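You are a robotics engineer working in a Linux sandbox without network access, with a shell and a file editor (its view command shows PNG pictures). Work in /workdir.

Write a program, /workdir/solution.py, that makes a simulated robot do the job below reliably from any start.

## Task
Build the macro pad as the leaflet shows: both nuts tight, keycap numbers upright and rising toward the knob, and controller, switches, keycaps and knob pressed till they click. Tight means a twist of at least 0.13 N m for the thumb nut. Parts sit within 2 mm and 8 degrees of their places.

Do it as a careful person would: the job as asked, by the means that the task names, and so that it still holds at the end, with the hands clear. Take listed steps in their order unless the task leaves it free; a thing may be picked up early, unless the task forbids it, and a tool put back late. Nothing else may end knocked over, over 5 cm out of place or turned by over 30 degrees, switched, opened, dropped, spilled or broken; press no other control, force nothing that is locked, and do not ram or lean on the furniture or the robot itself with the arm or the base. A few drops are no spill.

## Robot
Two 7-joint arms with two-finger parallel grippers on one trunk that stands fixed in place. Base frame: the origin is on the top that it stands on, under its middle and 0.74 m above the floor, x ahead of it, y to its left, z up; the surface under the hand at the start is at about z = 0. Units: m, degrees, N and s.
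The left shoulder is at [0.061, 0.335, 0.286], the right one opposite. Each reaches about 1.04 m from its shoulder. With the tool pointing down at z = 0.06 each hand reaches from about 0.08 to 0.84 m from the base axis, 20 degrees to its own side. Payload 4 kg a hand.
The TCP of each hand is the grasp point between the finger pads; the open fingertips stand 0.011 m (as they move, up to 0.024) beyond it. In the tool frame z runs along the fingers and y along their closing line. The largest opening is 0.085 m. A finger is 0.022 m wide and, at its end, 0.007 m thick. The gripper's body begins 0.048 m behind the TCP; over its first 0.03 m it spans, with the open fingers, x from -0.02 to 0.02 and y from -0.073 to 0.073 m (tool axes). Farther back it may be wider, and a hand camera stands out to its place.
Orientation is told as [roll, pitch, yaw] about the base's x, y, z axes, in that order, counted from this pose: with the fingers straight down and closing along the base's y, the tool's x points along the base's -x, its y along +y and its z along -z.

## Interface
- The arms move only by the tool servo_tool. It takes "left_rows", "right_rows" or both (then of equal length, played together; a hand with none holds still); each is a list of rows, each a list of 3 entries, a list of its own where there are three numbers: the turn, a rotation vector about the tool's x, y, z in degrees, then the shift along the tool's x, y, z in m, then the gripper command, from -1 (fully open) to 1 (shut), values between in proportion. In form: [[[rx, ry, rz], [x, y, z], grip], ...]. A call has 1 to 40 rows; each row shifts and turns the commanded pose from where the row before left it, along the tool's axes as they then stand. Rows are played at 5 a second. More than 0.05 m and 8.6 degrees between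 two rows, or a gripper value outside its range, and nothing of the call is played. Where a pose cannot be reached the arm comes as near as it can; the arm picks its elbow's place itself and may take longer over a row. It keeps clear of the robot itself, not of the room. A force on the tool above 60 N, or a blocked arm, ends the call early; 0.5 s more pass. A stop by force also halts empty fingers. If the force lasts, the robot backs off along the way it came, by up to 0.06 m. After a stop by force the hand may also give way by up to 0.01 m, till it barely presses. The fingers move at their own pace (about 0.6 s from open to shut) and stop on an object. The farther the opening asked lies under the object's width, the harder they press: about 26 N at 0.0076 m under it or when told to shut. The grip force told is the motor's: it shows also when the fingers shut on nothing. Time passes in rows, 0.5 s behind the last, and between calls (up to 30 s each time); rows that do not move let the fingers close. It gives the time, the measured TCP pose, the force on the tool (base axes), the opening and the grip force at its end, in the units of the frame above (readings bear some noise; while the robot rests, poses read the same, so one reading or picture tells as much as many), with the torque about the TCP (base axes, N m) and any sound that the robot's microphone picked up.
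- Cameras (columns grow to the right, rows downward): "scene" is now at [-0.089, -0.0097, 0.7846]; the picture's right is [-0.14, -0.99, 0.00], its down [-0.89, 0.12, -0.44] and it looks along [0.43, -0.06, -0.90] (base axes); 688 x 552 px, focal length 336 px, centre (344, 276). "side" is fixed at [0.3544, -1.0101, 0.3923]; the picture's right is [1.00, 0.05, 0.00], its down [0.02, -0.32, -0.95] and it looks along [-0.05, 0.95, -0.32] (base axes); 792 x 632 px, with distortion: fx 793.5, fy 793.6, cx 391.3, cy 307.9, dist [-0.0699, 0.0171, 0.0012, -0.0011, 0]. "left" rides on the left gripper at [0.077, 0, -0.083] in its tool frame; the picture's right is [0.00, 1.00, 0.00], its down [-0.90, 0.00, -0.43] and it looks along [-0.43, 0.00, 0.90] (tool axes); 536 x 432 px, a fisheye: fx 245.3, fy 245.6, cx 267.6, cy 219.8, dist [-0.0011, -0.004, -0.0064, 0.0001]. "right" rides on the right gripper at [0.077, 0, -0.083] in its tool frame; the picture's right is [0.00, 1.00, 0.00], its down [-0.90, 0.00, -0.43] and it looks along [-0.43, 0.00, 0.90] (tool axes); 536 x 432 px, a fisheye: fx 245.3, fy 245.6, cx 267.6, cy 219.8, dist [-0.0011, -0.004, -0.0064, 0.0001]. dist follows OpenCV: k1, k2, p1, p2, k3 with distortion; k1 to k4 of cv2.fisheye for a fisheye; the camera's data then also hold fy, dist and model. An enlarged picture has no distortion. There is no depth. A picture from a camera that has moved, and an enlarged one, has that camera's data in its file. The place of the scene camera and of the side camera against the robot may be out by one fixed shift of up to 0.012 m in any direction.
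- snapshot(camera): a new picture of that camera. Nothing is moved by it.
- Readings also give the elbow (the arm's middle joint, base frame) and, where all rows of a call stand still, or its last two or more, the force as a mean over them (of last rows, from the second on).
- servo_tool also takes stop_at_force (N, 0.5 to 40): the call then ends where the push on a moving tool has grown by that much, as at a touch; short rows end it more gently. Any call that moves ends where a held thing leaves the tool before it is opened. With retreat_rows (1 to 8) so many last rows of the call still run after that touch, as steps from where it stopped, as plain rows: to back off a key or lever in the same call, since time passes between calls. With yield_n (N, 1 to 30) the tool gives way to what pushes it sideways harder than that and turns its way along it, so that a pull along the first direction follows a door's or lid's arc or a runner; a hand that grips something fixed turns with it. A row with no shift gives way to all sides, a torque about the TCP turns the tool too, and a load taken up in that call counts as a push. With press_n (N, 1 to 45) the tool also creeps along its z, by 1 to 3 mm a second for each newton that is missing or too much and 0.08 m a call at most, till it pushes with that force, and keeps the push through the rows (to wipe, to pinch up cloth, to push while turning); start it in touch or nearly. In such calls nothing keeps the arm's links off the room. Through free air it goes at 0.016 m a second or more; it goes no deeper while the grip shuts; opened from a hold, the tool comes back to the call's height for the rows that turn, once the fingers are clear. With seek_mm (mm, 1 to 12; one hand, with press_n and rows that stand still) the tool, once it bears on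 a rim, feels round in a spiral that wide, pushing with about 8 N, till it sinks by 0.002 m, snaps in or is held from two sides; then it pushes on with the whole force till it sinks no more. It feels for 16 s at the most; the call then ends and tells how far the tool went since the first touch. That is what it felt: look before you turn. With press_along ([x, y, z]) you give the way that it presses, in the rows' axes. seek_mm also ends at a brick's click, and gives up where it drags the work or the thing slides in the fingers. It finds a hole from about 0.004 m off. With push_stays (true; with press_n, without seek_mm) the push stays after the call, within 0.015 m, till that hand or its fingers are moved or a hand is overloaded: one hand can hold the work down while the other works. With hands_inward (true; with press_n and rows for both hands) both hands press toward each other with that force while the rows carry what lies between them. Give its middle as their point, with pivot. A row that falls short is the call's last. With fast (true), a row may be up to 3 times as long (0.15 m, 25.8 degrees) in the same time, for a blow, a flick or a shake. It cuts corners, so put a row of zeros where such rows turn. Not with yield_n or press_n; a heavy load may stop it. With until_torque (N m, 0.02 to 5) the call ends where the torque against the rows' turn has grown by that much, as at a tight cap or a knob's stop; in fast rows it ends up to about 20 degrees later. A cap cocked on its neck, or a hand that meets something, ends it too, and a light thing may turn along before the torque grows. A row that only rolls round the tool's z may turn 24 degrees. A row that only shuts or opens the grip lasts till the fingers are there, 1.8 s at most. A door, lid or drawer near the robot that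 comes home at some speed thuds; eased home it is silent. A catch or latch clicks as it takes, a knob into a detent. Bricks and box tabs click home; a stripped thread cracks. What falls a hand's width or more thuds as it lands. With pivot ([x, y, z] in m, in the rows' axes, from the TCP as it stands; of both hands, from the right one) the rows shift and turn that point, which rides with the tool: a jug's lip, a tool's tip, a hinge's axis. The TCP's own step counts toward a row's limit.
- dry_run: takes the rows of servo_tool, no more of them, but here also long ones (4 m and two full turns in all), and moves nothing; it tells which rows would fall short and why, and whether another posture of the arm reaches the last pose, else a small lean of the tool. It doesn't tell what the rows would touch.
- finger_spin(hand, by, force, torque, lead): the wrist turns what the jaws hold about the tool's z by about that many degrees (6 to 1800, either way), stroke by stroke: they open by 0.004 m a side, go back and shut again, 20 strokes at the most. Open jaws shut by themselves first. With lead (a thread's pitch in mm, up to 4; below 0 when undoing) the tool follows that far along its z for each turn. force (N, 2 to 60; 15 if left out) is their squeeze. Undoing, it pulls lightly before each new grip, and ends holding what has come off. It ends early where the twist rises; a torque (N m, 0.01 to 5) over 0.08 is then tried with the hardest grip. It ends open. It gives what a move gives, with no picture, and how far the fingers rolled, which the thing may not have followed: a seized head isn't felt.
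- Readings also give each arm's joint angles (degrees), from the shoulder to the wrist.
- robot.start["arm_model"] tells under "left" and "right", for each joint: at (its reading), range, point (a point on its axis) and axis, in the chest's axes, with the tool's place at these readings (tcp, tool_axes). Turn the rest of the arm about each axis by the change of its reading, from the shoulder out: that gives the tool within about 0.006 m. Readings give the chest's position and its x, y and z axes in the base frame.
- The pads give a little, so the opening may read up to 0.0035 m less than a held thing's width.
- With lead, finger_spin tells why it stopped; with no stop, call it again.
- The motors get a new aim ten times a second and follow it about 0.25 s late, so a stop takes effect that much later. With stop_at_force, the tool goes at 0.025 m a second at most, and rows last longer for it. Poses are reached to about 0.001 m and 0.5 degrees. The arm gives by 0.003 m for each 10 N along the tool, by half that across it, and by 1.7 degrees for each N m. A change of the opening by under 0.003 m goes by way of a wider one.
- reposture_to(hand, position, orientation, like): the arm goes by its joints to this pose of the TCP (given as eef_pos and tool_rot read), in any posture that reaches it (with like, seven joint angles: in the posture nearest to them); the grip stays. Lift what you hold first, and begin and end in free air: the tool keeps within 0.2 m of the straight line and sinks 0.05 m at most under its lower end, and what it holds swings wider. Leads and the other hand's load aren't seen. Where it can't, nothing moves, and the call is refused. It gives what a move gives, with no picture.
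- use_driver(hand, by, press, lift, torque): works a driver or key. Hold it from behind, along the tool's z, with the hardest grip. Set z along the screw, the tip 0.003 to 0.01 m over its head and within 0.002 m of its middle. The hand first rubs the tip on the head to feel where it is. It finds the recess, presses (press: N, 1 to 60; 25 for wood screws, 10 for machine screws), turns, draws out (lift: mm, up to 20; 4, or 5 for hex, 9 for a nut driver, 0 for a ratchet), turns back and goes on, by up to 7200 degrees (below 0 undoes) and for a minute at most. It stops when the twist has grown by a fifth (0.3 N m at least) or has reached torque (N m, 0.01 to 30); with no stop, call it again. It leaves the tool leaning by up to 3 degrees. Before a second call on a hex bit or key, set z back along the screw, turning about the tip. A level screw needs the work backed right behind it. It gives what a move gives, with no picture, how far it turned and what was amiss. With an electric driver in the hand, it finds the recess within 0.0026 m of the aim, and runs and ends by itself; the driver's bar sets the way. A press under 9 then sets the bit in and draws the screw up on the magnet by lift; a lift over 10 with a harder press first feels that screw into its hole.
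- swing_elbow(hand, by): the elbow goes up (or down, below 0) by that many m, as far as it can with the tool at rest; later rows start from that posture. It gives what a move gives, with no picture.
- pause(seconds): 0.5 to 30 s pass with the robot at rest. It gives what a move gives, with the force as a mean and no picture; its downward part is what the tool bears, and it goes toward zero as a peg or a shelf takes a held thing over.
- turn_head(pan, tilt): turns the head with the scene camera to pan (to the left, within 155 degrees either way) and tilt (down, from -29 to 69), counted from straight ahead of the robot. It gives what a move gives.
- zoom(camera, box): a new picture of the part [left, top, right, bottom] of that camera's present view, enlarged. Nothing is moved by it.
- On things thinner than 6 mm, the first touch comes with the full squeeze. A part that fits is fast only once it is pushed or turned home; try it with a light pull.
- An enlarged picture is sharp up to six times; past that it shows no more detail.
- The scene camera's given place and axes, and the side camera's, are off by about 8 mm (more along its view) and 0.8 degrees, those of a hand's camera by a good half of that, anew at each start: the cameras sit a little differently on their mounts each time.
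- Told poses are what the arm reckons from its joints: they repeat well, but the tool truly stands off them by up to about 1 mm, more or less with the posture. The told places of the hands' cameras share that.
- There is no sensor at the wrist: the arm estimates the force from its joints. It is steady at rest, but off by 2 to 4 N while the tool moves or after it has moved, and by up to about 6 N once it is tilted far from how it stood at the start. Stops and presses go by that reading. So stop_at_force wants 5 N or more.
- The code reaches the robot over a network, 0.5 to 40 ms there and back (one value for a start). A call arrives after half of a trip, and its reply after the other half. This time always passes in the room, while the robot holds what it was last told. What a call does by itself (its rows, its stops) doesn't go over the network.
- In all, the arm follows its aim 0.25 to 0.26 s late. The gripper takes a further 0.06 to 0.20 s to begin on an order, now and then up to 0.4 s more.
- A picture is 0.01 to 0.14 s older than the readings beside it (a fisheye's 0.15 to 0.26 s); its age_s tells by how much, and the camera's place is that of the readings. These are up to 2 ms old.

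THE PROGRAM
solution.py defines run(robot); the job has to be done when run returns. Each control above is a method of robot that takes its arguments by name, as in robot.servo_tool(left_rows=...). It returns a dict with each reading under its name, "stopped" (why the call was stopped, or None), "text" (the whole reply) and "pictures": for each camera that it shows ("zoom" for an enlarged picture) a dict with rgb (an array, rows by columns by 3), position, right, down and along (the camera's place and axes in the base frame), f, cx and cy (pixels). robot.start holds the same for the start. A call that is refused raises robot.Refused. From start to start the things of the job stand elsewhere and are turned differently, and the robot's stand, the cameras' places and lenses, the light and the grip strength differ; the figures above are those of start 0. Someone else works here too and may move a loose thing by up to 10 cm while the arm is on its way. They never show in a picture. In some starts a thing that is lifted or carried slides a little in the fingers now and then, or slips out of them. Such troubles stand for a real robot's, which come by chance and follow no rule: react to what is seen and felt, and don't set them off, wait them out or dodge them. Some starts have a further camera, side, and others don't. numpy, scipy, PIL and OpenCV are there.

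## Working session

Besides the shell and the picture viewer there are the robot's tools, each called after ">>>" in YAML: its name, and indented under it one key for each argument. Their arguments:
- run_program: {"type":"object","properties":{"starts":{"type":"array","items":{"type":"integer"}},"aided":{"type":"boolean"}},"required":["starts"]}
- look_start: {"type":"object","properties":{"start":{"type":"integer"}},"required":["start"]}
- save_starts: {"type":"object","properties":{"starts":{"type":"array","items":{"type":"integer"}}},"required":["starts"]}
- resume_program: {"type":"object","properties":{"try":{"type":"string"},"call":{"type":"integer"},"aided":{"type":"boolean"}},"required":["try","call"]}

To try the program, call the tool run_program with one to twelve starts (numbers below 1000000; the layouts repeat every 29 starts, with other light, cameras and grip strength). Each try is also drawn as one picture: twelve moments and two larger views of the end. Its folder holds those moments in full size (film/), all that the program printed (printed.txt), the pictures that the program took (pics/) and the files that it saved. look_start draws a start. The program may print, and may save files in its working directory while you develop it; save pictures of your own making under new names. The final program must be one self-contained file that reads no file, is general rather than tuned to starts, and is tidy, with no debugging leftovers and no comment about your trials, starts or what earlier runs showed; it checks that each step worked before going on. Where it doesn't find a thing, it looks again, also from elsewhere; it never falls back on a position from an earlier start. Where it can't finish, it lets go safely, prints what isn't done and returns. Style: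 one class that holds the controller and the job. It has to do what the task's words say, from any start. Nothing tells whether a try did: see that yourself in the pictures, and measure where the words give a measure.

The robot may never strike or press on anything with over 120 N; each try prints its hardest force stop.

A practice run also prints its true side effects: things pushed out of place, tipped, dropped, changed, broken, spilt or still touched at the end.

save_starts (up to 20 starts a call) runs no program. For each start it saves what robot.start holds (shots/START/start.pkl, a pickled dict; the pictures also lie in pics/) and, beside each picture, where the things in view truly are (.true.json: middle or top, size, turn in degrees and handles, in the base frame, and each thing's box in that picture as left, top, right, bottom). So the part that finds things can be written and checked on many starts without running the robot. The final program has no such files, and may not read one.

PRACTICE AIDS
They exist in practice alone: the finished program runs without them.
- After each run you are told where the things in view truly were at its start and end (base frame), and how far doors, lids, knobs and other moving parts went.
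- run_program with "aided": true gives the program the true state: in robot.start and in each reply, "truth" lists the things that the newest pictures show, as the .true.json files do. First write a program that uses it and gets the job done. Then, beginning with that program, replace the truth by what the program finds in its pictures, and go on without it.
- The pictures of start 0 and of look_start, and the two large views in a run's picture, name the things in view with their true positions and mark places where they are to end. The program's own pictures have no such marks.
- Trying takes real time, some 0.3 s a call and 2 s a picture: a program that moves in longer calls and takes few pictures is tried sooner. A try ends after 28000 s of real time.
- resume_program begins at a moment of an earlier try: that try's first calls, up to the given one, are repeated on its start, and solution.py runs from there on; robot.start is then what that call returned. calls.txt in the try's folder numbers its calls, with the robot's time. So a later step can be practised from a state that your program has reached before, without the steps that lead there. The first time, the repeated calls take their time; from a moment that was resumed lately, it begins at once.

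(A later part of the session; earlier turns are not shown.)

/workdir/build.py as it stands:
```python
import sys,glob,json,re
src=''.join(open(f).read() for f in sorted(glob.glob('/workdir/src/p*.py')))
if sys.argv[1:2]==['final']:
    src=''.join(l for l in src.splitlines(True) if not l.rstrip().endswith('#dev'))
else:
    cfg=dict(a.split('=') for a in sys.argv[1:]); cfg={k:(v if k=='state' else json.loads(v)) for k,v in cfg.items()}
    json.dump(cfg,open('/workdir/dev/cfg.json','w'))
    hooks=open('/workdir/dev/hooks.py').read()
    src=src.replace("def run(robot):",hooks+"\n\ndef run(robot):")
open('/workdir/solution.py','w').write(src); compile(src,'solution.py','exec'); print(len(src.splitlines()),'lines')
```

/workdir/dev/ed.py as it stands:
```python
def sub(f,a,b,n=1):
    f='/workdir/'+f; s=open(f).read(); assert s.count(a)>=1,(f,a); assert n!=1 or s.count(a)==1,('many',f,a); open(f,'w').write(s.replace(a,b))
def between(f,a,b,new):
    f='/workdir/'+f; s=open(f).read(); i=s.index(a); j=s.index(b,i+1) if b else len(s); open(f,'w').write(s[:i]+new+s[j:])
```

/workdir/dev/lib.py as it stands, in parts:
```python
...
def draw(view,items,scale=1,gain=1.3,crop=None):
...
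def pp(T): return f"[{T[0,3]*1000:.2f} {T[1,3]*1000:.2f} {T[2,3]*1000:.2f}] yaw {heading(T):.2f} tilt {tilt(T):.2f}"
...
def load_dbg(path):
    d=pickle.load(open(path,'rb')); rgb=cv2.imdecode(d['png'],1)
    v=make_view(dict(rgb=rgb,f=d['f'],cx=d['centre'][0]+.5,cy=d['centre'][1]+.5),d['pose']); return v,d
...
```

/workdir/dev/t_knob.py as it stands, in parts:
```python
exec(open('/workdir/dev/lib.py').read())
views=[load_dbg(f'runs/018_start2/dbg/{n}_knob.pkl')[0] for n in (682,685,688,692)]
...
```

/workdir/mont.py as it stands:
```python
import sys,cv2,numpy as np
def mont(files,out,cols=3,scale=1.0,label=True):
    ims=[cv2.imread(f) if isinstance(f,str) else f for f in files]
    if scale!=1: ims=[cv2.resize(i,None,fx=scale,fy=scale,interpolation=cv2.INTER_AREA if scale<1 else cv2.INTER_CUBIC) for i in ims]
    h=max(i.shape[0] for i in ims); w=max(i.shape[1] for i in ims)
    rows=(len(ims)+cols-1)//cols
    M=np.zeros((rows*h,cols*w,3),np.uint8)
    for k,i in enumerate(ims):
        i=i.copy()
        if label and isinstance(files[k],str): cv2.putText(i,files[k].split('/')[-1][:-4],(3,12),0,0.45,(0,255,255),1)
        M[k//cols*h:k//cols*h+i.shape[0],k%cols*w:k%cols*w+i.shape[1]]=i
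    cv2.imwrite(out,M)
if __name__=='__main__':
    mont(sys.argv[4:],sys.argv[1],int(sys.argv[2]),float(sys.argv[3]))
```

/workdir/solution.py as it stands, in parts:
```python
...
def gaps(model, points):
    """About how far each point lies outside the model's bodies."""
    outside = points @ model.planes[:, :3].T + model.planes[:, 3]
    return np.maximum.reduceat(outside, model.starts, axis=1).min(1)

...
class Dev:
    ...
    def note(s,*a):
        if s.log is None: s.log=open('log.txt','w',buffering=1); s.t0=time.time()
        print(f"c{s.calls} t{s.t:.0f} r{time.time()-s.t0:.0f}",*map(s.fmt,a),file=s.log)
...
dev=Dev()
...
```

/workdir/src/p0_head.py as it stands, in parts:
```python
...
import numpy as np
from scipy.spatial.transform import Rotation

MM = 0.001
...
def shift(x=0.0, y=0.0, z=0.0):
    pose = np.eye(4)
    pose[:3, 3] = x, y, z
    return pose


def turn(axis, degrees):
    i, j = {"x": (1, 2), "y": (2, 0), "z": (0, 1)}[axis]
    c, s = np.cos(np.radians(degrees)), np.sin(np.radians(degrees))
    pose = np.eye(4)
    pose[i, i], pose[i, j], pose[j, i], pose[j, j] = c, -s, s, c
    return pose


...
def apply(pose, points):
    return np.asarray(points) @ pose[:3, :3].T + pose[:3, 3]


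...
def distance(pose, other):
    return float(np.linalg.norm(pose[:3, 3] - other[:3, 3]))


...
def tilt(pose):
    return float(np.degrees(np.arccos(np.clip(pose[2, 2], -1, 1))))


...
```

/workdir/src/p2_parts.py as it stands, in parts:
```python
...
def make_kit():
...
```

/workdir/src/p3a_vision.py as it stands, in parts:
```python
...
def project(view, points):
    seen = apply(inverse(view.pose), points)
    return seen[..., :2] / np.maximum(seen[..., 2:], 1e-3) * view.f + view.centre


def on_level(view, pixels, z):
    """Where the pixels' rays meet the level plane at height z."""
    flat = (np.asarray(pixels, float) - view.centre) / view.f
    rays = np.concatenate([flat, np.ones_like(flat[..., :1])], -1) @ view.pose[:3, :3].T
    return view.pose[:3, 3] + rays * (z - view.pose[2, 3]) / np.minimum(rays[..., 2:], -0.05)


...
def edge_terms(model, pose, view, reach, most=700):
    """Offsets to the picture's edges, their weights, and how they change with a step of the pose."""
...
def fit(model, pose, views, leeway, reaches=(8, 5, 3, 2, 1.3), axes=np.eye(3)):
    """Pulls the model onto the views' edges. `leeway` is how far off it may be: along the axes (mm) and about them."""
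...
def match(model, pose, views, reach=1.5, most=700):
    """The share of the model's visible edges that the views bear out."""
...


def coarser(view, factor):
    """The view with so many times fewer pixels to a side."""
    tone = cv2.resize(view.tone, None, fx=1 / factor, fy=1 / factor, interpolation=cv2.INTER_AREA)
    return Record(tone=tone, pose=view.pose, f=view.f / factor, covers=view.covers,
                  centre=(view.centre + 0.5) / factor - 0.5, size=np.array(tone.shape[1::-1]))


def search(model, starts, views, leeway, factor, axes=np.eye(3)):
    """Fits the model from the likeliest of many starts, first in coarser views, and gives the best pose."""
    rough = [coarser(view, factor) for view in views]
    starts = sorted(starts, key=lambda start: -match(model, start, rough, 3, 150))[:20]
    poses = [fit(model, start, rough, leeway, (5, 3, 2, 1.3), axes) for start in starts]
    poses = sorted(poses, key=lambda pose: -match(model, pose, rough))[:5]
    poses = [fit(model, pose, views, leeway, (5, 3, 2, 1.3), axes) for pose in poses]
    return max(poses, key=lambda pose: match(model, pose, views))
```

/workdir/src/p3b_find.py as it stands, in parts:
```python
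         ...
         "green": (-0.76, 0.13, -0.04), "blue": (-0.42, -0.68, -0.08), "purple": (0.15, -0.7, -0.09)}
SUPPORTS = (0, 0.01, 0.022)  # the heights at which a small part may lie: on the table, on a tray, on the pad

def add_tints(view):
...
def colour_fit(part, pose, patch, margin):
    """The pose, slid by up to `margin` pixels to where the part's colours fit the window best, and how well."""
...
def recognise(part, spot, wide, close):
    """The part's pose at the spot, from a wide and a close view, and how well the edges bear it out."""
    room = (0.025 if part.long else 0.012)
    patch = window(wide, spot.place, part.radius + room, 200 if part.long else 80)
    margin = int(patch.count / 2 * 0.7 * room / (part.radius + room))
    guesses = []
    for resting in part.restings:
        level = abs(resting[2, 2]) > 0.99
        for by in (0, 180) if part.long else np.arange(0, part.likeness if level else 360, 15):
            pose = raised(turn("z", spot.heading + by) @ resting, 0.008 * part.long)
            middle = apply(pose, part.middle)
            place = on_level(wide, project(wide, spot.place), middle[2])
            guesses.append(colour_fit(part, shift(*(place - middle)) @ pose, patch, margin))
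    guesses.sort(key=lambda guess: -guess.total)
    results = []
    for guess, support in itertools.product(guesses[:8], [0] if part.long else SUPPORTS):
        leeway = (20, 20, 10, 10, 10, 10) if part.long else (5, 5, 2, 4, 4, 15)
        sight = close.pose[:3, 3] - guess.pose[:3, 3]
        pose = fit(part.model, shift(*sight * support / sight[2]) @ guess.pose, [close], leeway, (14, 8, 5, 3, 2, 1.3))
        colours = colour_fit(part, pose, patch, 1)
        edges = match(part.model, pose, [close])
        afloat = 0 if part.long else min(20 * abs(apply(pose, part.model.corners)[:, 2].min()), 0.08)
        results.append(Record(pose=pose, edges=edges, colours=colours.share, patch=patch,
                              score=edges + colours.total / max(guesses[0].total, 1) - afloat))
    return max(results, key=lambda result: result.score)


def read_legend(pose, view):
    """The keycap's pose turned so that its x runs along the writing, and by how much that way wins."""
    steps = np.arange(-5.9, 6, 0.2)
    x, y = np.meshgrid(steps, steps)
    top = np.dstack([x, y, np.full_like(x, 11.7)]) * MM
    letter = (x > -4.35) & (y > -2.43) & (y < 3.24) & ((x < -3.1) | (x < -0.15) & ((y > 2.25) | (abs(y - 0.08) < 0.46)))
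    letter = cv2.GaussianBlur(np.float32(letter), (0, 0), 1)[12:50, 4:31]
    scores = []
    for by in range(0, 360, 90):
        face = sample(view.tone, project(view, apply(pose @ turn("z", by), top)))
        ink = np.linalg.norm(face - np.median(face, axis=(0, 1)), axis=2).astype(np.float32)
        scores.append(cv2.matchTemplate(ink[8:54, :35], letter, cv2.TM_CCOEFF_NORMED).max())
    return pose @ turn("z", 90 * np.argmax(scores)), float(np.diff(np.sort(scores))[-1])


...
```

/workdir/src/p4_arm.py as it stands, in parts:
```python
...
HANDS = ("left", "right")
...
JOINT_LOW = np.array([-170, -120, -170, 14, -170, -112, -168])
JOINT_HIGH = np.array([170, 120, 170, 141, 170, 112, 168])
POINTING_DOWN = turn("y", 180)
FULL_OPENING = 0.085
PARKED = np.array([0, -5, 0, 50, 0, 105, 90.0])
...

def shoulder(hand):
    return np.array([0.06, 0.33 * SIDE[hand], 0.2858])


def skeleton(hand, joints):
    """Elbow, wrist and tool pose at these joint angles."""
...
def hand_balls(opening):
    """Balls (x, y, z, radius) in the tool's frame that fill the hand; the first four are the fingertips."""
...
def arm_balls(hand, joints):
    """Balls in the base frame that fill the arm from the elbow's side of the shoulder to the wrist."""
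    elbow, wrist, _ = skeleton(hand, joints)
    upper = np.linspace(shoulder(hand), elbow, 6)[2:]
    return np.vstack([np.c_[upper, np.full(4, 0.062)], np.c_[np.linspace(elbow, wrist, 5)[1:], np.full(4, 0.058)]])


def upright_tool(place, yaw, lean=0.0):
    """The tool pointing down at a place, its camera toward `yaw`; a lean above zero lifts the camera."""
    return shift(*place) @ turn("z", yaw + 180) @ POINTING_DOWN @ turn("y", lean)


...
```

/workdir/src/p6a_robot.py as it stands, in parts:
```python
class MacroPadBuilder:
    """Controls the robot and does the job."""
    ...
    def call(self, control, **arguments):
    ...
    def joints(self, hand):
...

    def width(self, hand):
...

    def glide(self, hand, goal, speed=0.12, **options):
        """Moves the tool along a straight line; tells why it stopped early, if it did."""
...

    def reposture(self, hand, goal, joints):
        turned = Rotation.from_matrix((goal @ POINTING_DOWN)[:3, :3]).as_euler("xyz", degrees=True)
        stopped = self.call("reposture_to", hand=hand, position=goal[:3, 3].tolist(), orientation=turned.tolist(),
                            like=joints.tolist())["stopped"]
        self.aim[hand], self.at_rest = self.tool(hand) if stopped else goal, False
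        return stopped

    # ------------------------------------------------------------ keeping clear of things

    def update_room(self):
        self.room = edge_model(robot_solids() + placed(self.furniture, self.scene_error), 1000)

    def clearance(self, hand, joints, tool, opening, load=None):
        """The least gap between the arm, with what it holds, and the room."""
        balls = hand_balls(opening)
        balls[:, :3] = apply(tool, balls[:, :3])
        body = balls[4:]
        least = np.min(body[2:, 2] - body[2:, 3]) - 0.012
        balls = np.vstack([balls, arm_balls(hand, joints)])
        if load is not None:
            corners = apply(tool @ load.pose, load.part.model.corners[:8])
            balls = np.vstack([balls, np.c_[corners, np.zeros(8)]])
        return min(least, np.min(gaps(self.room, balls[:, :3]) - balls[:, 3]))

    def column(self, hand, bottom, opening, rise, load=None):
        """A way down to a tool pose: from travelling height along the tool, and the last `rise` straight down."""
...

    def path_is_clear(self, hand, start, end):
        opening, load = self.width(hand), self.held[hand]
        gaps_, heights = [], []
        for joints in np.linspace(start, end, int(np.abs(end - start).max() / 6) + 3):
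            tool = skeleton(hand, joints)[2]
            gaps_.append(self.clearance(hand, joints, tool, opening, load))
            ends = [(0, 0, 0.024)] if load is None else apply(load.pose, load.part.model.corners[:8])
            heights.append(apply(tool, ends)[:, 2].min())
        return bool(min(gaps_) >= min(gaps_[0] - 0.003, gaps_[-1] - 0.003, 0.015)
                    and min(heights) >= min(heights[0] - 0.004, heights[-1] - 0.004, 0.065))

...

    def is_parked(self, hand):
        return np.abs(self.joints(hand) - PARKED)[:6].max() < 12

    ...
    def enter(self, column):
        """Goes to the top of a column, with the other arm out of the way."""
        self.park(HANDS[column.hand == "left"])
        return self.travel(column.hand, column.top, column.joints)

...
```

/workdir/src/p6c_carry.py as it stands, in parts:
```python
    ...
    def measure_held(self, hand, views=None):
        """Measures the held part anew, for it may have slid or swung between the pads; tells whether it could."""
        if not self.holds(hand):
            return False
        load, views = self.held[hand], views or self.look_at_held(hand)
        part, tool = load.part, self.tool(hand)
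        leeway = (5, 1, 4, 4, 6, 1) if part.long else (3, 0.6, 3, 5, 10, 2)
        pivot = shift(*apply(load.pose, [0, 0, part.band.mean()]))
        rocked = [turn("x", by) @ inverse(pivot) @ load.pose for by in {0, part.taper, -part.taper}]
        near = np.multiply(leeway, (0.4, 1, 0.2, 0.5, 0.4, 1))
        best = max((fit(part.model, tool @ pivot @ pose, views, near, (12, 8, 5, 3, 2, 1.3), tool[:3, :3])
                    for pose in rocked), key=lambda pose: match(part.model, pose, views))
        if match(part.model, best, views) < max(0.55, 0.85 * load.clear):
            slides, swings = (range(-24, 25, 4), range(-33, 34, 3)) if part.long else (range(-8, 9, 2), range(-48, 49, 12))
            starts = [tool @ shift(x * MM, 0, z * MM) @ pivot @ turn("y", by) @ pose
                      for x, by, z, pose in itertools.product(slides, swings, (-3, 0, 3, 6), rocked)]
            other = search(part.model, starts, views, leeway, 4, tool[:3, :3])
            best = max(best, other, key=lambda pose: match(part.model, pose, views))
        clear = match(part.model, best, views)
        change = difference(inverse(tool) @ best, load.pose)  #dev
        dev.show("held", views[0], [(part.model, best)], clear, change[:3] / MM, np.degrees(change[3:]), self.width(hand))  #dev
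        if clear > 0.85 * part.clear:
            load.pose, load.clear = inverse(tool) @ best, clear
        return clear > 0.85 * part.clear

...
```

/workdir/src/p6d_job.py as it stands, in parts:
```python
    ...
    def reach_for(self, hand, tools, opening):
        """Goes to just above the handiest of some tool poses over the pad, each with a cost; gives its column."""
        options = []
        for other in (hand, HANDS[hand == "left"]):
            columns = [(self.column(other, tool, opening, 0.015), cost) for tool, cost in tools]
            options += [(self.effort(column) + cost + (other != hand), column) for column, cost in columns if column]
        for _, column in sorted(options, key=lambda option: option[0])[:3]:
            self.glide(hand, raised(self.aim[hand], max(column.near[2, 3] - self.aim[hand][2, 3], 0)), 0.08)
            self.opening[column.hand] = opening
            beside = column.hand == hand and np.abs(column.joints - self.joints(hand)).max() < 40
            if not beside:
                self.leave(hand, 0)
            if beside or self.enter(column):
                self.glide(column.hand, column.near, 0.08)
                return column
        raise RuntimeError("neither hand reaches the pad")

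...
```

View /tmp/m.png

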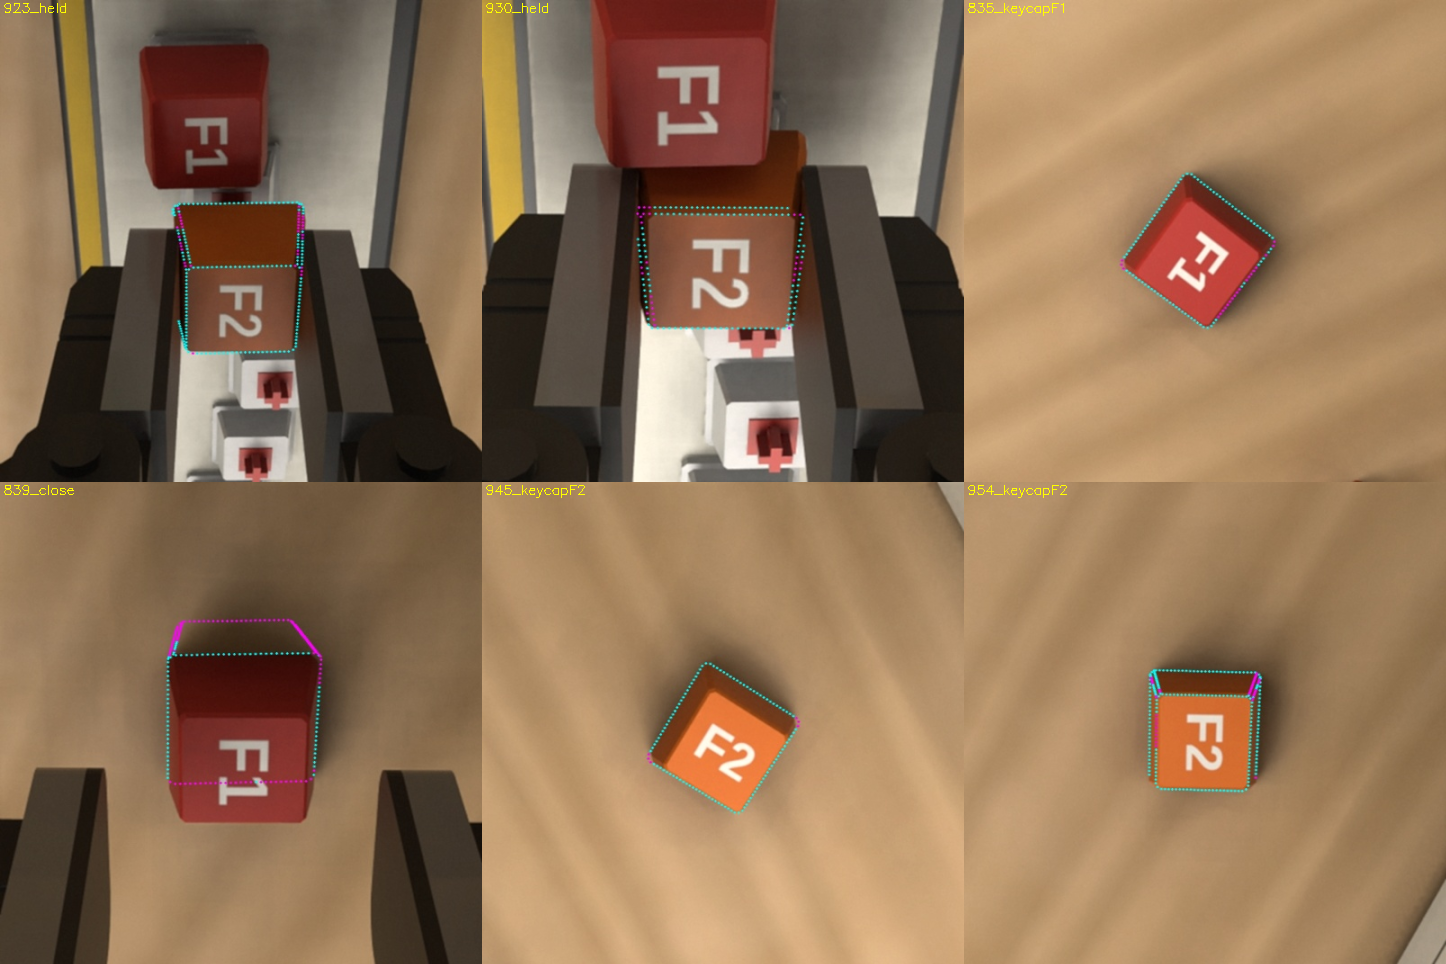

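```bash
cd /workdir; cat > /tmp/e1.py <<'EOF'
exec(open('dev/ed.py').read())
sub('src/p0_head.py',"from scipy.spatial.transform import Rotation","from scipy.sparse.csgraph import dijkstra\nfrom scipy.spatial.transform import Rotation")
between('src/p6a_robot.py',"    def path_is_clear","    def is_parked",'''    def room_for(self, hand, joints):
        """The arm's clearance in a posture, and the height of its fingertips or of what they hold."""
        tool, load = skeleton(hand, joints)[2], self.held[hand]
        ends = [(0, 0, 0.024)] if load is None else apply(load.pose, load.part.model.corners[:8])
        return np.array([self.clearance(hand, joints, tool, self.width(hand), load), apply(tool, ends)[:, 2].min()])

    def path_is_clear(self, hand, start, end):
        """Whether the straight way between two postures is roomy; near its ends it may be as tight as these."""
        length = np.abs(end - start).max()
        first, last = self.room_for(hand, start) - 0.003, self.room_for(hand, end) - 0.003
        for share in sorted(np.linspace(0, 1, int(length / 5) + 3)[1:-1], key=lambda share: abs(share - 0.5)):
            needed = np.min([(0.015, 0.065), first + 0.0003 * length * share, last + 0.0003 * length * (1 - share)], 0)
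            if (self.room_for(hand, start + (end - start) * share) < needed).any():
                return False
        return True

    def free_postures(self, hand, start, end, seed):
        """Postures well clear of everything: some near the way between two others, some with the arm drawn in."""
        chance = np.random.default_rng(seed)
        for i in range(120):
            via = start + (end - start) * np.clip(chance.uniform(-0.2, 1.2), 0, 1)
            via += chance.normal(0, [15, 12, 6, 15, 8, 12, 30]) * (0.3 + i / 100) + [0, -8, 0, 0, 0, 4, 0]
            if i % 2:
                via[1:5] = chance.uniform(-10, 45), via[2] * chance.uniform(), chance.uniform(55, 125), via[4] / 2
                via[5] = chance.normal(175, 12) - via[1] - via[3]
            via = np.clip(via, JOINT_LOW, JOINT_HIGH)
            if (self.room_for(hand, via) > (0.022, 0.08)).all():
                yield via

    def route(self, hand, end, attempt):
        """The postures at which to stop on a short way to another; None if no way is found."""
        start = self.joints(hand)
        if not attempt and self.path_is_clear(hand, start, end):
            return []
        postures = np.array([start, end, *self.free_postures(hand, start, end, attempt)])
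        steps = np.abs(postures[:, None] - postures)
        lengths, clear = steps.max(2) + 0.2 * steps.sum(2) + 25, set()
        lengths[0, 1] = np.inf
        for _ in range(500):
            before, path = dijkstra(lengths, indices=0, return_predecessors=True)[1], [1]
            if before[1] < 0:
                break
            while path[0]:
                path.insert(0, before[path[0]])
            for leg in zip(path, path[1:]):
                if leg not in clear and not self.path_is_clear(hand, *postures[list(leg)]):
                    lengths[leg] = np.inf
                    break
                clear.add(leg)
            else:
                return postures[path[1:-1]]
        return None

    def travel(self, hand, goal, joints):
        """Takes the arm through free air to a posture, by a detour where the direct way is not clear."""
        if np.abs(joints - self.joints(hand)).max() < 8 and distance(goal, self.aim[hand]) < 0.06:
            return self.glide(hand, goal) is None
        for attempt in range(3):
            route = self.route(hand, joints, attempt)
            dev.note("via", *np.round(route)) if route is not None and len(route) else None  #dev
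            if route is not None and all(self.swing(hand, via) for via in route) and self.swing(hand, joints, goal):
                return True
        dev.note("no path", np.round(self.joints(hand)), np.round(joints))  #dev
        return False

''')
between('src/p6a_robot.py',"    def reposture","    # ------------------------------------------------------------ keeping clear",'''    def swing(self, hand, joints, goal=None):
        """Moves the arm by its joints to a posture, by halves where the robot refuses; tells whether it got there."""
        goal = skeleton(hand, joints)[2] if goal is None else goal
        turned = Rotation.from_matrix((goal @ POINTING_DOWN)[:3, :3]).as_euler("xyz", degrees=True)
        try:
            stopped = self.call("reposture_to", hand=hand, position=goal[:3, 3].tolist(), orientation=turned.tolist(),
                                like=joints.tolist())["stopped"]
        except self.robot.Refused:
            start = self.joints(hand)
            dev.note("refused", np.round(start), np.round(joints))  #dev
            return (np.abs(joints - start).max() > 16 and self.swing(hand, (start + joints) / 2)
                    and self.swing(hand, joints, goal))
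        self.aim[hand], self.at_rest = self.tool(hand) if stopped else goal, False
        return not stopped

''')
sub('src/p6a_robot.py','''        return min(least, np.min(gaps(self.room, balls[:, :3]) - balls[:, 3]))''','''        other = PARKED_BALLS[other_hand(hand)]
        apart = np.linalg.norm(balls[:, None, :3] - other[:, :3], axis=2) - other[:, 3]
        return min(least, np.min(np.minimum(gaps(self.room, balls[:, :3]), apart.min(1)) - balls[:, 3]))''')
sub('src/p6a_robot.py','"""The least gap between the arm, with what it holds, and the room."""','"""The least gap between the arm, with what it holds, and the room or the other, parked arm."""')
sub('src/p4_arm.py','''def shoulder(hand):''','''def other_hand(hand):
    return HANDS[hand == "left"]


def shoulder(hand):''')
sub('src/p4_arm.py','''def upright_tool(''','''def parked_balls(hand):
    """Balls in the base frame that fill the parked arm with its hand."""
    balls = hand_balls(FULL_OPENING)
    return np.vstack([arm_balls(hand, PARKED), np.c_[apply(skeleton(hand, PARKED)[2], balls[:, :3]), balls[:, 3]]])


PARKED_BALLS = {hand: parked_balls(hand) for hand in HANDS}


def upright_tool(''')
import re
for f in ('src/p6a_robot.py','src/p6d_job.py'):
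    s=open(f).read(); s=s.replace('HANDS[column.hand == "left"]','other_hand(column.hand)').replace('HANDS[hand == "left"]','other_hand(hand)'); open(f,'w').write(s)
# support
sub('src/p3a_vision.py','''def coarser(''','''def support(model, pose, views):
    """How strongly the views speak for a pose, to compare poses: edges that show count for it, missing ones against."""
    return float(sum(np.sum(edge_terms(model, pose, view, 1.5, 3000)[1] - 0.3) for view in views))


def coarser(''')
sub('src/p3a_vision.py',"    return max(poses, key=lambda pose: match(model, pose, views))","    return max(poses, key=lambda pose: support(model, pose, views))")
EOF
python3 /tmp/e1.py; cat dev/ed.py; python3 build.py; cat > dev/t_path.py <<'EOF'
import sys,pickle,glob,time
sys.path.insert(0,'/workdir')
exec(open('/workdir/solution.py').read())
np.set_printoptions(precision=3,suppress=True,linewidth=170)
d=pickle.load(open('runs/019_start2/state_985.pkl','rb'))
b=MacroPadBuilder.__new__(MacroPadBuilder); vars(b).update(d); b.update_room()
cases=[('left',PARKED,[67,64,0,37,0,79,90]),('left',PARKED,[76,65,0,31,0,84,74]),('left',PARKED,[78,59,0,45,0,77,12]),('right',[36,19,38,137,-24,30,46],[63,57,0,64,15,92,23]),('right',[36,19,38,137,-24,30,46],[35,51,0,78,-34,71,-48]),('right',[61,29,-2,113,9,41,24],[77,63,0,50,24,94,39]),('right',[61,29,-2,113,9,41,24],[76,51,0,77,8,86,11])]
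for hand,s,e in cases:
    s=np.array(s,float); e=np.array(e,float)
    b.reading={f'{hand}_width':0.02,f'{hand}_joint angles':s}
    t=time.time(); r=b.route(hand,e,0); print(hand,b.room_for(hand,s),b.room_for(hand,e),skeleton(hand,e)[2][:3,3],None if r is None else np.round(r).tolist(),round(time.time()-t,2))
EOF
python3 dev/t_path.py
```

```text
def sub(f,a,b,n=1):
    f='/workdir/'+f; s=open(f).read(); assert s.count(a)>=1,(f,a); assert n!=1 or s.count(a)==1,('many',f,a); open(f,'w').write(s.replace(a,b))
def between(f,a,b,new):
    f='/workdir/'+f; s=open(f).read(); i=s.index(a); j=s.index(b,i+1) if b else len(s); open(f,'w').write(s[:i]+new+s[j:])
1752 lines
left [0.051 0.638] [0.041 0.077] [ 0.328 -0.302  0.101] None 1.15
left [0.051 0.638] [0.043 0.097] [ 0.228 -0.343  0.121] None 0.89
left [0.051 0.638] [0.025 0.093] [ 0.197 -0.316  0.117] None 0.68
right [0.043 0.078] [0.03  0.083] [0.34  0.043 0.103] None 0.82
right [0.043 0.078] [0.02  0.081] [0.373 0.089 0.101] None 0.48
right [0.031 0.074] [0.042 0.083] [0.303 0.162 0.103] None 0.59
right [0.031 0.074] [0.022 0.083] [0.199 0.051 0.103] None 0.42
```

```bash
cd /workdir; cat >> dev/t_path.py <<'EOF'
for f in b.furniture: print(f.corners.min(0),f.corners.max(0))
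print(b.held)
for hand,s,e in cases[::3]:
    s=np.array(s,float); e=np.array(e,float)
    b.reading={f'{hand}_width':0.02,f'{hand}_joint angles':s}
    for q in np.linspace(s,e,7): print(q.round(),skeleton(hand,q)[2][:3,3],b.room_for(hand,q))
    P=np.array(list(b.free_postures(hand,s,e,0))); print(len(P),np.sort(P[:,0]).round())
EOF
python3 dev/t_path.py | tail -32
```

```text
[ 0.692 -2.     0.   ] [1.692 2.    2.   ]
[ 0.448 -0.846  0.   ] [ 0.692 -0.738  0.3  ]
[ 0.442 -0.189  0.002] [0.659 0.251 0.265]
{'left': None, 'right': None}
[  0.  -5.   0.  50.   0. 105.  90.] [0.4   0.33  0.659] [0.051 0.638]
[ 11.   6.   0.  48.   0. 101.  90.] [0.486 0.246 0.607] [0.051 0.585]
[22. 18.  0. 46.  0. 96. 90.] [0.539 0.133 0.535] [0.044 0.512]
[34. 30.  0. 44.  0. 92. 90.] [0.55  0.006 0.445] [0.03  0.422]
[45. 41.  0. 41.  0. 88. 90.] [ 0.516 -0.121  0.341] [0.011 0.317]
[56. 52.  0. 39.  0. 83. 90.] [ 0.439 -0.228  0.225] [0.023 0.201]
[67. 64.  0. 37.  0. 79. 90.] [ 0.328 -0.302  0.101] [0.041 0.077]
81 [-29. -22. -19. -18. -15. -15.  -7.  -4.  -3.  -2.  -2.  -2.  -1.   0.   2.   2.   3.   4.   4.   7.   7.   8.   9.   9.  13.  13.  15.  18.  20.  22.  23.  24.  26.
  28.  28.  29.  30.  32.  32.  33.  33.  33.  34.  35.  35.  36.  37.  39.  40.  42.  42.  45.  46.  48.  50.  50.  51.  52.  54.  54.  56.  59.  60.  61.  61.  62.
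  64.  65.  65.  65.  67.  68.  68.  72.  72.  72.  73.  76.  78.  80.  83.]
[ 36.  19.  38. 137. -24.  30.  46.] [ 0.317 -0.305  0.102] [0.043 0.078]
[ 40.  25.  32. 125. -18.  40.  42.] [ 0.349 -0.252  0.102] [0.036 0.078]
[ 45.  32.  25. 113. -11.  51.  38.] [ 0.367 -0.195  0.101] [0.027 0.078]
[ 50.  38.  19. 100.  -4.  61.  34.] [ 0.375 -0.135  0.1  ] [0.016 0.078]
[54. 44. 13. 88.  2. 71. 31.] [ 0.372 -0.074  0.1  ] [0.008 0.078]
[58. 51.  6. 76.  8. 82. 27.] [ 0.361 -0.014  0.101] [0.018 0.08 ]
[63. 57.  0. 64. 15. 92. 23.] [0.34  0.043 0.103] [0.03  0.083]
80 [ 4.  6. 14. 16. 17. 17. 25. 25. 27. 29. 29. 30. 31. 32. 33. 33. 34. 35. 37. 38. 39. 39. 40. 40. 40. 42. 43. 43. 43. 43. 43. 45. 45. 46. 47. 47. 48. 49. 49. 49. 50. 50.
 50. 51. 51. 52. 52. 53. 54. 54. 55. 55. 58. 58. 58. 60. 61. 61. 61. 62. 63. 63. 64. 64. 64. 64. 65. 65. 68. 68. 68. 68. 68. 69. 69. 73. 77. 79. 85. 96.]
[ 61.  29.  -2. 113.   9.  41.  24.] [ 0.261 -0.002  0.098] [0.031 0.074]
[ 64.  33.  -2. 107.   9.  48.  22.] [0.254 0.008 0.095] [0.025 0.072]
[ 66.  36.  -1. 101.   9.  56.  20.] [0.246 0.018 0.094] [0.019 0.071]
[68. 40. -1. 95.  8. 64. 18.] [0.237 0.027 0.094] [0.013 0.072]
[71. 44. -1. 89.  8. 71. 15.] [0.226 0.036 0.096] [0.008 0.074]
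[74. 47. -0. 83.  8. 78. 13.] [0.213 0.044 0.099] [0.015 0.078]
[76. 51.  0. 77.  8. 86. 11.] [0.199 0.051 0.103] [0.022 0.083]
68 [29. 31. 32. 39. 40. 42. 46. 48. 50. 53. 54. 54. 55. 56. 56. 56. 57. 57. 57. 59. 60. 61. 63. 63. 63. 64. 64. 65. 66. 66. 66. 66. 66. 67. 67. 67. 68. 68. 68. 68. 68. 71.
 71. 71. 71. 72. 72. 73. 73. 73. 73. 73. 74. 74. 74. 76. 77. 77. 78. 78. 79. 81. 81. 81. 83. 84. 85. 88.]
```

```bash
cd /workdir; cat > /tmp/e1.py <<'EOF'
exec(open('dev/ed.py').read())
sub('src/p4_arm.py','''    """Balls in the base frame that fill the arm from the elbow's side of the shoulder to the wrist."""
    elbow, wrist, _ = skeleton(hand, joints)
    upper = np.linspace(shoulder(hand), elbow, 6)[2:]
    return np.vstack([np.c_[upper, np.full(4, 0.062)], np.c_[np.linspace(elbow, wrist, 5)[1:], np.full(4, 0.058)]])''','''    """Balls in the base frame that fill the arm from the shoulder to the wrist; the first three are by its column."""
    elbow, wrist, _ = skeleton(hand, joints)
    upper, lower = np.linspace(shoulder(hand), elbow, 6), np.linspace(elbow, wrist, 5)[1:]
    return np.vstack([np.c_[upper, np.full(6, 0.062)], np.c_[lower, np.full(4, 0.058)]])''')
sub('src/p6a_robot.py',"balls = np.vstack([balls, arm_balls(hand, joints)])","balls = np.vstack([balls, arm_balls(hand, joints)[3:]])")
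EOF
python3 /tmp/e1.py; python3 build.py; python3 dev/t_path.py | head -7
```

```text
1752 lines
left [0.135 0.638] [0.085 0.077] [ 0.328 -0.302  0.101] [] 0.0
left [0.135 0.638] [0.031 0.097] [ 0.228 -0.343  0.121] [] 0.0
left [0.135 0.638] [0.025 0.093] [ 0.197 -0.316  0.117] [] 0.0
right [0.096 0.078] [0.092 0.083] [0.34  0.043 0.103] [] 0.0
right [0.096 0.078] [0.036 0.081] [0.373 0.089 0.101] [[35.0, 35.0, 12.0, 94.0, -30.0, 67.0, -11.0]] 0.04
right [0.093 0.074] [0.038 0.083] [0.303 0.162 0.103] [] 0.0
right [0.093 0.074] [0.059 0.083] [0.199 0.051 0.103] [] 0.0
```

```bash
cd /workdir; cat > /tmp/e1.py <<'EOF'
exec(open('dev/ed.py').read())
between('src/p3b_find.py',"    for guess, support in itertools","def read_legend",'''    for guess, level in itertools.product(guesses[:8], [0] if part.long else LEVELS):
        leeway = (20, 20, 10, 10, 10, 10) if part.long else (5, 5, 2, 4, 4, 15)
        sight = close.pose[:3, 3] - guess.pose[:3, 3]
        pose = fit(part.model, shift(*sight * level / sight[2]) @ guess.pose, [close], leeway, (14, 8, 5, 3, 2, 1.3))
        colours, lowest = colour_fit(part, pose, patch, 1), apply(pose, part.model.corners)[:, 2].min()
        afloat = 0 if part.long else min(20 * abs(lowest), 0.08) + 40 * max(-lowest - 3 * MM, 0)
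        results.append(Record(pose=pose, colours=colours.share, patch=patch, support=support(part.model, pose, [close]),
                              score=colours.total / max(guesses[0].total, 1) - afloat))
    strongest = max(1, *(result.support for result in results))
    best = max(results, key=lambda result: result.score + 0.6 * result.support / strongest)
    best.edges = match(part.model, best.pose, [close])
    return best


''')
sub('src/p3b_find.py',"SUPPORTS = ","LEVELS = ")
between('src/p6c_carry.py',"        best = max((fit(part.model, tool @ pivot","        clear = match(part.model, best, views)",'''        if self.fitted and tool[2, 3] < 0.07:
            for view in views:
                view.covers = [view.covers[0], (self.assembly, self.pad)]
        best = max((fit(part.model, tool @ pivot @ pose, views, near, (12, 8, 5, 3, 2, 1.3), tool[:3, :3])
                    for pose in rocked), key=lambda pose: support(part.model, pose, views))
        if match(part.model, best, views) < max(0.55, 0.85 * load.clear):
            slides, swings = (range(-24, 25, 4), range(-33, 34, 3)) if part.long else (range(-8, 9, 2), range(-48, 49, 12))
            starts = [tool @ shift(x * MM, 0, z * MM) @ pivot @ turn("y", by) @ pose
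                      for x, by, z, pose in itertools.product(slides, swings, (-3, 0, 3, 6), rocked)]
            other = search(part.model, starts, views, leeway, 4, tool[:3, :3])
            if support(part.model, other, views) > 1.15 * max(support(part.model, best, views), 5):
                best = other
''')
EOF
python3 /tmp/e1.py; python3 build.py; cat > dev/t_rec.py <<'EOF'
exec(open('/workdir/dev/lib.py').read())
import re,time
kit=make_kit(); parts={p.name.replace(' ',''):p for p in [kit.nut,kit.controller,kit.switch,kit.knob,*kit.caps]}
ims=[]
for f in sorted(glob.glob('/workdir/runs/*/dbg/*.pkl')):
    n=f.split('_')[-1][:-4]
    if n not in parts or (len(sys.argv)>1 and not re.search(sys.argv[1],f)): continue
    v,d=load_dbg(f); add_tints(v); p=parts[n]; old=d['poses'][0]
    mid=apply(old,p.middle); place=on_level(v,project(v,mid),0.01)
    t=time.time(); r=recognise(p,Record(place=place,heading=0),v,v)
    ch=abs(tilt(old)-tilt(r.pose))>8 or distance(old,r.pose)>0.003
    print('*' if ch else ' ',f.split('runs/')[1],pp(old),'->',pp(r.pose),round(r.edges,2),round(r.colours,2),round(time.time()-t,1))
    if ch: ims+=[draw(v,[(p.model,old)],crop=260),draw(v,[(p.model,r.pose)],crop=260)]
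if ims: mont(ims,'/tmp/m.png',6)
EOF
python3 dev/t_rec.py | cut -c1-170 | grep -E '^\*|keycap|knob'; python3 dev/t_rec.py XXX; ls runs/*/dbg/*switch.pkl | wc -l
```

```text
1758 lines
* 008_start2/dbg/106_nut.pkl [96.66 -75.84 -8.96] yaw 0.73 tilt 4.48 -> [93.81 -75.94 0.45] yaw 16.81 tilt 0.37 0.77 0.58 0.7
* 008_start2/dbg/116_nut.pkl [95.92 -74.15 -8.00] yaw 0.65 tilt 3.04 -> [94.12 -75.32 0.38] yaw -5.54 tilt 0.53 0.82 0.6 0.7
* 008_start2/dbg/127_nut.pkl [95.63 -74.28 -8.40] yaw 0.84 tilt 2.76 -> [93.92 -75.44 0.16] yaw 16.87 tilt 0.46 0.83 0.61 0.7
* 008_start2/dbg/138_nut.pkl [96.09 -74.30 -8.21] yaw -3.48 tilt 2.96 -> [94.26 -75.54 0.50] yaw 16.86 tilt 0.21 0.83 0.61 0.7
* 008_start2/dbg/149_nut.pkl [95.70 -74.44 -8.22] yaw -3.84 tilt 2.86 -> [93.93 -75.61 0.34] yaw 16.74 tilt 0.07 0.82 0.59 0.7
* 008_start2/dbg/160_nut.pkl [95.90 -74.43 -8.16] yaw -3.91 tilt 2.97 -> [94.04 -75.58 0.46] yaw -5.38 tilt 0.32 0.81 0.6 0.7
* 008_start2/dbg/171_nut.pkl [95.74 -74.27 -8.24] yaw 4.31 tilt 2.84 -> [93.98 -75.50 0.40] yaw 16.99 tilt 0.29 0.84 0.62 0.7
* 008_start2/dbg/182_nut.pkl [95.79 -74.15 -8.20] yaw -0.51 tilt 2.90 -> [94.04 -75.46 0.46] yaw 16.84 tilt 0.32 0.83 0.61 0.7
* 008_start4/dbg/179_nut.pkl [299.25 -110.12 -9.30] yaw 1.33 tilt 3.55 -> [298.02 -112.39 -0.09] yaw 12.41 tilt 0.62 0.89 0.62 0.7
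* 008_start4/dbg/189_nut.pkl [297.01 -112.82 -6.83] yaw 2.07 tilt 1.34 -> [297.67 -111.86 0.36] yaw 12.78 tilt 0.42 0.76 0.55 0.7
* 008_start4/dbg/198_nut.pkl [299.86 -115.25 -8.97] yaw 1.26 tilt 3.47 -> [298.60 -113.18 0.60] yaw -9.41 tilt 0.47 0.81 0.56 0.7
* 008_start4/dbg/218_nut.pkl [297.73 -108.05 -8.20] yaw -0.70 tilt 2.09 -> [297.10 -106.48 0.03] yaw 11.21 tilt 0.54 0.83 0.61 0.7
* 008_start4/dbg/246_nut.pkl [307.68 152.94 33.08] yaw -83.78 tilt 1.36 -> [300.13 147.79 8.60] yaw 48.07 tilt 87.84 0.51 0.38 0.7
* 008_start4/dbg/249_nut.pkl [306.57 154.12 31.09] yaw -83.83 tilt 1.11 -> [281.92 137.12 16.06] yaw 46.82 tilt 90.12 0.52 -0.23 0.7
* 009_start2/dbg/135_nut.pkl [273.81 44.90 29.39] yaw -76.45 tilt 0.22 -> [271.00 48.53 24.62] yaw 13.59 tilt 4.74 0.51 0.37 0.8
* 009_start2/dbg/138_nut.pkl [273.83 44.87 29.48] yaw -76.48 tilt 0.14 -> [270.59 48.78 24.21] yaw 14.19 tilt 5.43 0.52 0.43 0.8
* 009_start2/dbg/141_nut.pkl [273.72 44.02 28.99] yaw -84.86 tilt 0.22 -> [278.34 44.55 24.12] yaw 6.35 tilt 4.66 0.49 0.46 0.8
* 013_start4/dbg/116_nut.pkl [355.93 -213.69 6.76] yaw 7.78 tilt 175.03 -> [354.95 -214.72 -0.14] yaw 6.88 tilt 0.25 0.76 0.54 0.6
* 016_start2/dbg/438_switch.pkl [465.83 -233.22 7.75] yaw 6.88 tilt 30.23 -> [463.97 -233.08 31.16] yaw 12.33 tilt 29.27 0.18 0.5 1.2
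* 016_start2/dbg/439_switch.pkl [485.63 -176.49 7.86] yaw 10.26 tilt 32.04 -> [481.59 -178.35 30.15] yaw 96.90 tilt 41.31 0.26 0.6 1.3
  016_start2/dbg/833_keycapF1.pkl [326.53 -302.44 -2.17] yaw 23.10 tilt 1.93 -> [326.53 -302.43 -2.06] yaw 23.21 tilt 1.98 0.67 0.61 0.6
  016_start2/dbg/840_keycapF1.pkl [326.45 -302.29 -1.83] yaw 23.02 tilt 1.96 -> [326.44 -302.33 -1.97] yaw 23.23 tilt 2.44 0.65 0.59 0.6
  016_start2/dbg/847_keycapF1.pkl [326.65 -302.32 -2.54] yaw 22.81 tilt 1.87 -> [326.58 -302.35 -2.18] yaw 23.29 tilt 2.37 0.63 0.58 0.6
  016_start2/dbg/890_keycapF2.pkl [385.11 -304.83 0.05] yaw 5.96 tilt 2.05 -> [385.14 -304.84 -0.39] yaw 6.06 tilt 2.06 0.68 0.57 0.6
  016_start2/dbg/931_keycapF3.pkl [193.59 -358.24 -2.48] yaw 66.17 tilt 1.47 -> [193.59 -358.23 -2.51] yaw 66.12 tilt 1.50 0.63 0.56 0.6
  016_start2/dbg/940_keycapF3.pkl [193.35 -357.92 -0.53] yaw 66.38 tilt 0.74 -> [193.37 -357.88 -0.90] yaw 66.31 tilt 0.80 0.58 0.54 0.6
  016_start2/dbg/949_keycapF3.pkl [193.61 -358.01 -0.81] yaw 66.29 tilt 0.79 -> [193.63 -357.98 -1.05] yaw 66.23 tilt 0.77 0.6 0.54 0.6
  016_start2/dbg/958_keycapF3.pkl [193.57 -357.94 -1.06] yaw 66.26 tilt 0.69 -> [193.59 -357.88 -1.59] yaw 66.08 tilt 0.80 0.57 0.53 0.6
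  016_start2/dbg/967_keycapF3.pkl [193.57 -358.26 -0.75] yaw 66.26 tilt 0.79 -> [193.59 -358.23 -1.06] yaw 66.20 tilt 0.73 0.59 0.55 0.6
  016_start2/dbg/976_keycapF3.pkl [193.54 -358.07 -0.75] yaw 66.22 tilt 0.72 -> [193.57 -358.04 -1.04] yaw 66.21 tilt 0.70 0.58 0.54 0.6
  016_start2/dbg/985_keycapF3.pkl [193.51 -358.16 -0.35] yaw 66.35 tilt 0.75 -> [193.53 -358.13 -0.65] yaw 66.29 tilt 0.73 0.59 0.54 0.6
  016_start2/dbg/994_keycapF3.pkl [193.65 -357.96 -0.33] yaw 66.25 tilt 0.75 -> [193.66 -357.95 -0.56] yaw 66.13 tilt 0.71 0.59 0.55 0.6
15Traceback (most recent call last):
  File "/workdir/dev/t_rec.py", line 8, in <module>
    v,d=load_dbg(f); add_tints(v); p=parts[n]; old=d['poses'][0]
                                                   ~~~~~~~~~~^^^
IndexError: list index out of range
```

```bash
cd /workdir; sed -i "s/v,d=load_dbg(f); add_tints(v); p=parts\[n\]; old/v,d=load_dbg(f); add_tints(v); p=parts[n]\n    if not d['poses']: continue\n    old/" dev/t_rec.py; python3 dev/t_rec.py '01[6-9]_start|02._start' | cut -c1-170 | grep -v 016.*keycap
```

```text
  016_start2/dbg/239_nut.pkl [380.13 -401.74 0.42] yaw -7.82 tilt 0.46 -> [380.16 -401.77 0.44] yaw -7.73 tilt 0.50 0.7 0.54 0.7
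  016_start2/dbg/389_controller.pkl [207.32 -170.22 10.07] yaw -135.53 tilt 100.48 -> [205.36 -169.99 10.18] yaw -123.68 tilt 100.55 0.2 -0.11 0.7
  016_start2/dbg/395_controller.pkl [201.89 372.61 -0.30] yaw -132.58 tilt 0.16 -> [201.86 372.66 -0.21] yaw -132.55 tilt 0.21 0.81 0.67 1.1
* 016_start2/dbg/438_switch.pkl [465.83 -233.22 7.75] yaw 6.88 tilt 30.23 -> [463.97 -233.08 31.16] yaw 12.33 tilt 29.27 0.18 0.5 1.2
* 016_start2/dbg/439_switch.pkl [485.63 -176.49 7.86] yaw 10.26 tilt 32.04 -> [481.59 -178.35 30.15] yaw 96.90 tilt 41.31 0.26 0.6 1.3
  016_start2/dbg/443_switch.pkl [161.94 139.87 9.42] yaw -88.04 tilt 31.60 -> [161.94 139.87 9.41] yaw -88.07 tilt 31.61 0.7 0.71 1.2
  016_start2/dbg/529_switch.pkl [341.33 1.68 7.75] yaw -173.44 tilt 30.27 -> [341.33 1.68 7.76] yaw -173.44 tilt 30.26 0.67 0.67 1.2
  016_start2/dbg/574_switch.pkl [169.02 -33.18 8.50] yaw 22.80 tilt 29.54 -> [169.02 -33.19 8.52] yaw 22.79 tilt 29.51 0.79 0.73 1.2
  016_start2/dbg/601_switch.pkl [339.44 21.55 8.38] yaw 1.50 tilt 30.21 -> [339.44 21.55 8.39] yaw 1.49 tilt 30.21 0.86 0.69 1.2
  016_start2/dbg/644_switch.pkl [198.39 51.16 8.32] yaw -45.08 tilt 30.61 -> [198.40 51.16 8.33] yaw -45.13 tilt 30.65 0.79 0.62 1.2
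  016_start2/dbg/682_switch.pkl [131.21 -124.59 8.22] yaw 168.52 tilt 30.37 -> [131.21 -124.59 8.23] yaw 168.54 tilt 30.38 0.68 0.66 1.3
  016_start2/dbg/708_switch.pkl [426.16 -73.68 8.53] yaw -109.00 tilt 30.21 -> [426.16 -73.69 8.54] yaw -109.01 tilt 30.24 0.67 0.63 1.3
  016_start2/dbg/750_switch.pkl [200.01 104.29 8.60] yaw -39.11 tilt 30.70 -> [200.01 104.29 8.58] yaw -39.08 tilt 30.69 0.82 0.68 1.2
  016_start2/dbg/792_switch.pkl [353.49 229.20 8.55] yaw -40.53 tilt 31.04 -> [353.49 229.20 8.55] yaw -40.51 tilt 31.05 0.83 0.68 1.3
  019_start2/dbg/682_switch.pkl [131.15 -124.50 8.19] yaw 168.57 tilt 30.34 -> [131.15 -124.50 8.18] yaw 168.55 tilt 30.31 0.7 0.66 1.2
  019_start2/dbg/709_switch.pkl [189.26 -65.31 8.73] yaw -61.71 tilt 30.47 -> [189.25 -65.31 8.72] yaw -61.76 tilt 30.46 0.77 0.64 1.2
  019_start2/dbg/747_switch.pkl [200.15 102.46 8.88] yaw -39.06 tilt 31.10 -> [200.15 102.45 8.85] yaw -39.09 tilt 31.04 0.79 0.57 1.2
  019_start2/dbg/785_switch.pkl [352.27 228.54 8.65] yaw -40.44 tilt 30.99 -> [352.27 228.54 8.67] yaw -40.43 tilt 30.99 0.82 0.61 1.1
  019_start2/dbg/830_keycapF1.pkl [326.54 -302.52 -2.16] yaw 23.07 tilt 1.92 -> [326.54 -302.51 -2.08] yaw 23.08 tilt 1.97 0.69 0.61 0.5
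* 019_start2/dbg/835_keycapF1.pkl [325.53 -301.99 7.39] yaw 23.09 tilt 174.96 -> [326.56 -302.53 -2.31] yaw 23.30 tilt 2.53 0.64 0.61 0.6
* 019_start2/dbg/844_keycapF1.pkl [325.56 -301.47 8.34] yaw 21.96 tilt 169.90 -> [326.25 -302.45 -1.53] yaw 23.59 tilt 2.06 0.61 0.59 0.6
  019_start2/dbg/869_keycapF1.pkl [448.50 -85.31 -2.06] yaw 31.31 tilt 2.51 -> [448.50 -85.31 -2.05] yaw 31.29 tilt 2.47 0.63 0.57 0.7
  019_start2/dbg/905_keycapF2.pkl [384.86 -303.22 -1.11] yaw 6.53 tilt 0.80 -> [384.85 -303.19 -1.32] yaw 6.61 tilt 0.71 0.57 0.54 0.6
* 019_start2/dbg/945_keycapF2.pkl [444.22 -75.84 8.51] yaw 29.31 tilt 176.73 -> [443.75 -77.38 -2.20] yaw 29.10 tilt 2.39 0.58 0.57 0.6
  019_start2/dbg/954_keycapF2.pkl [444.64 -77.44 -1.48] yaw 28.89 tilt 2.07 -> [444.64 -77.45 -1.52] yaw 28.95 tilt 2.10 0.59 0.56 0.6
```

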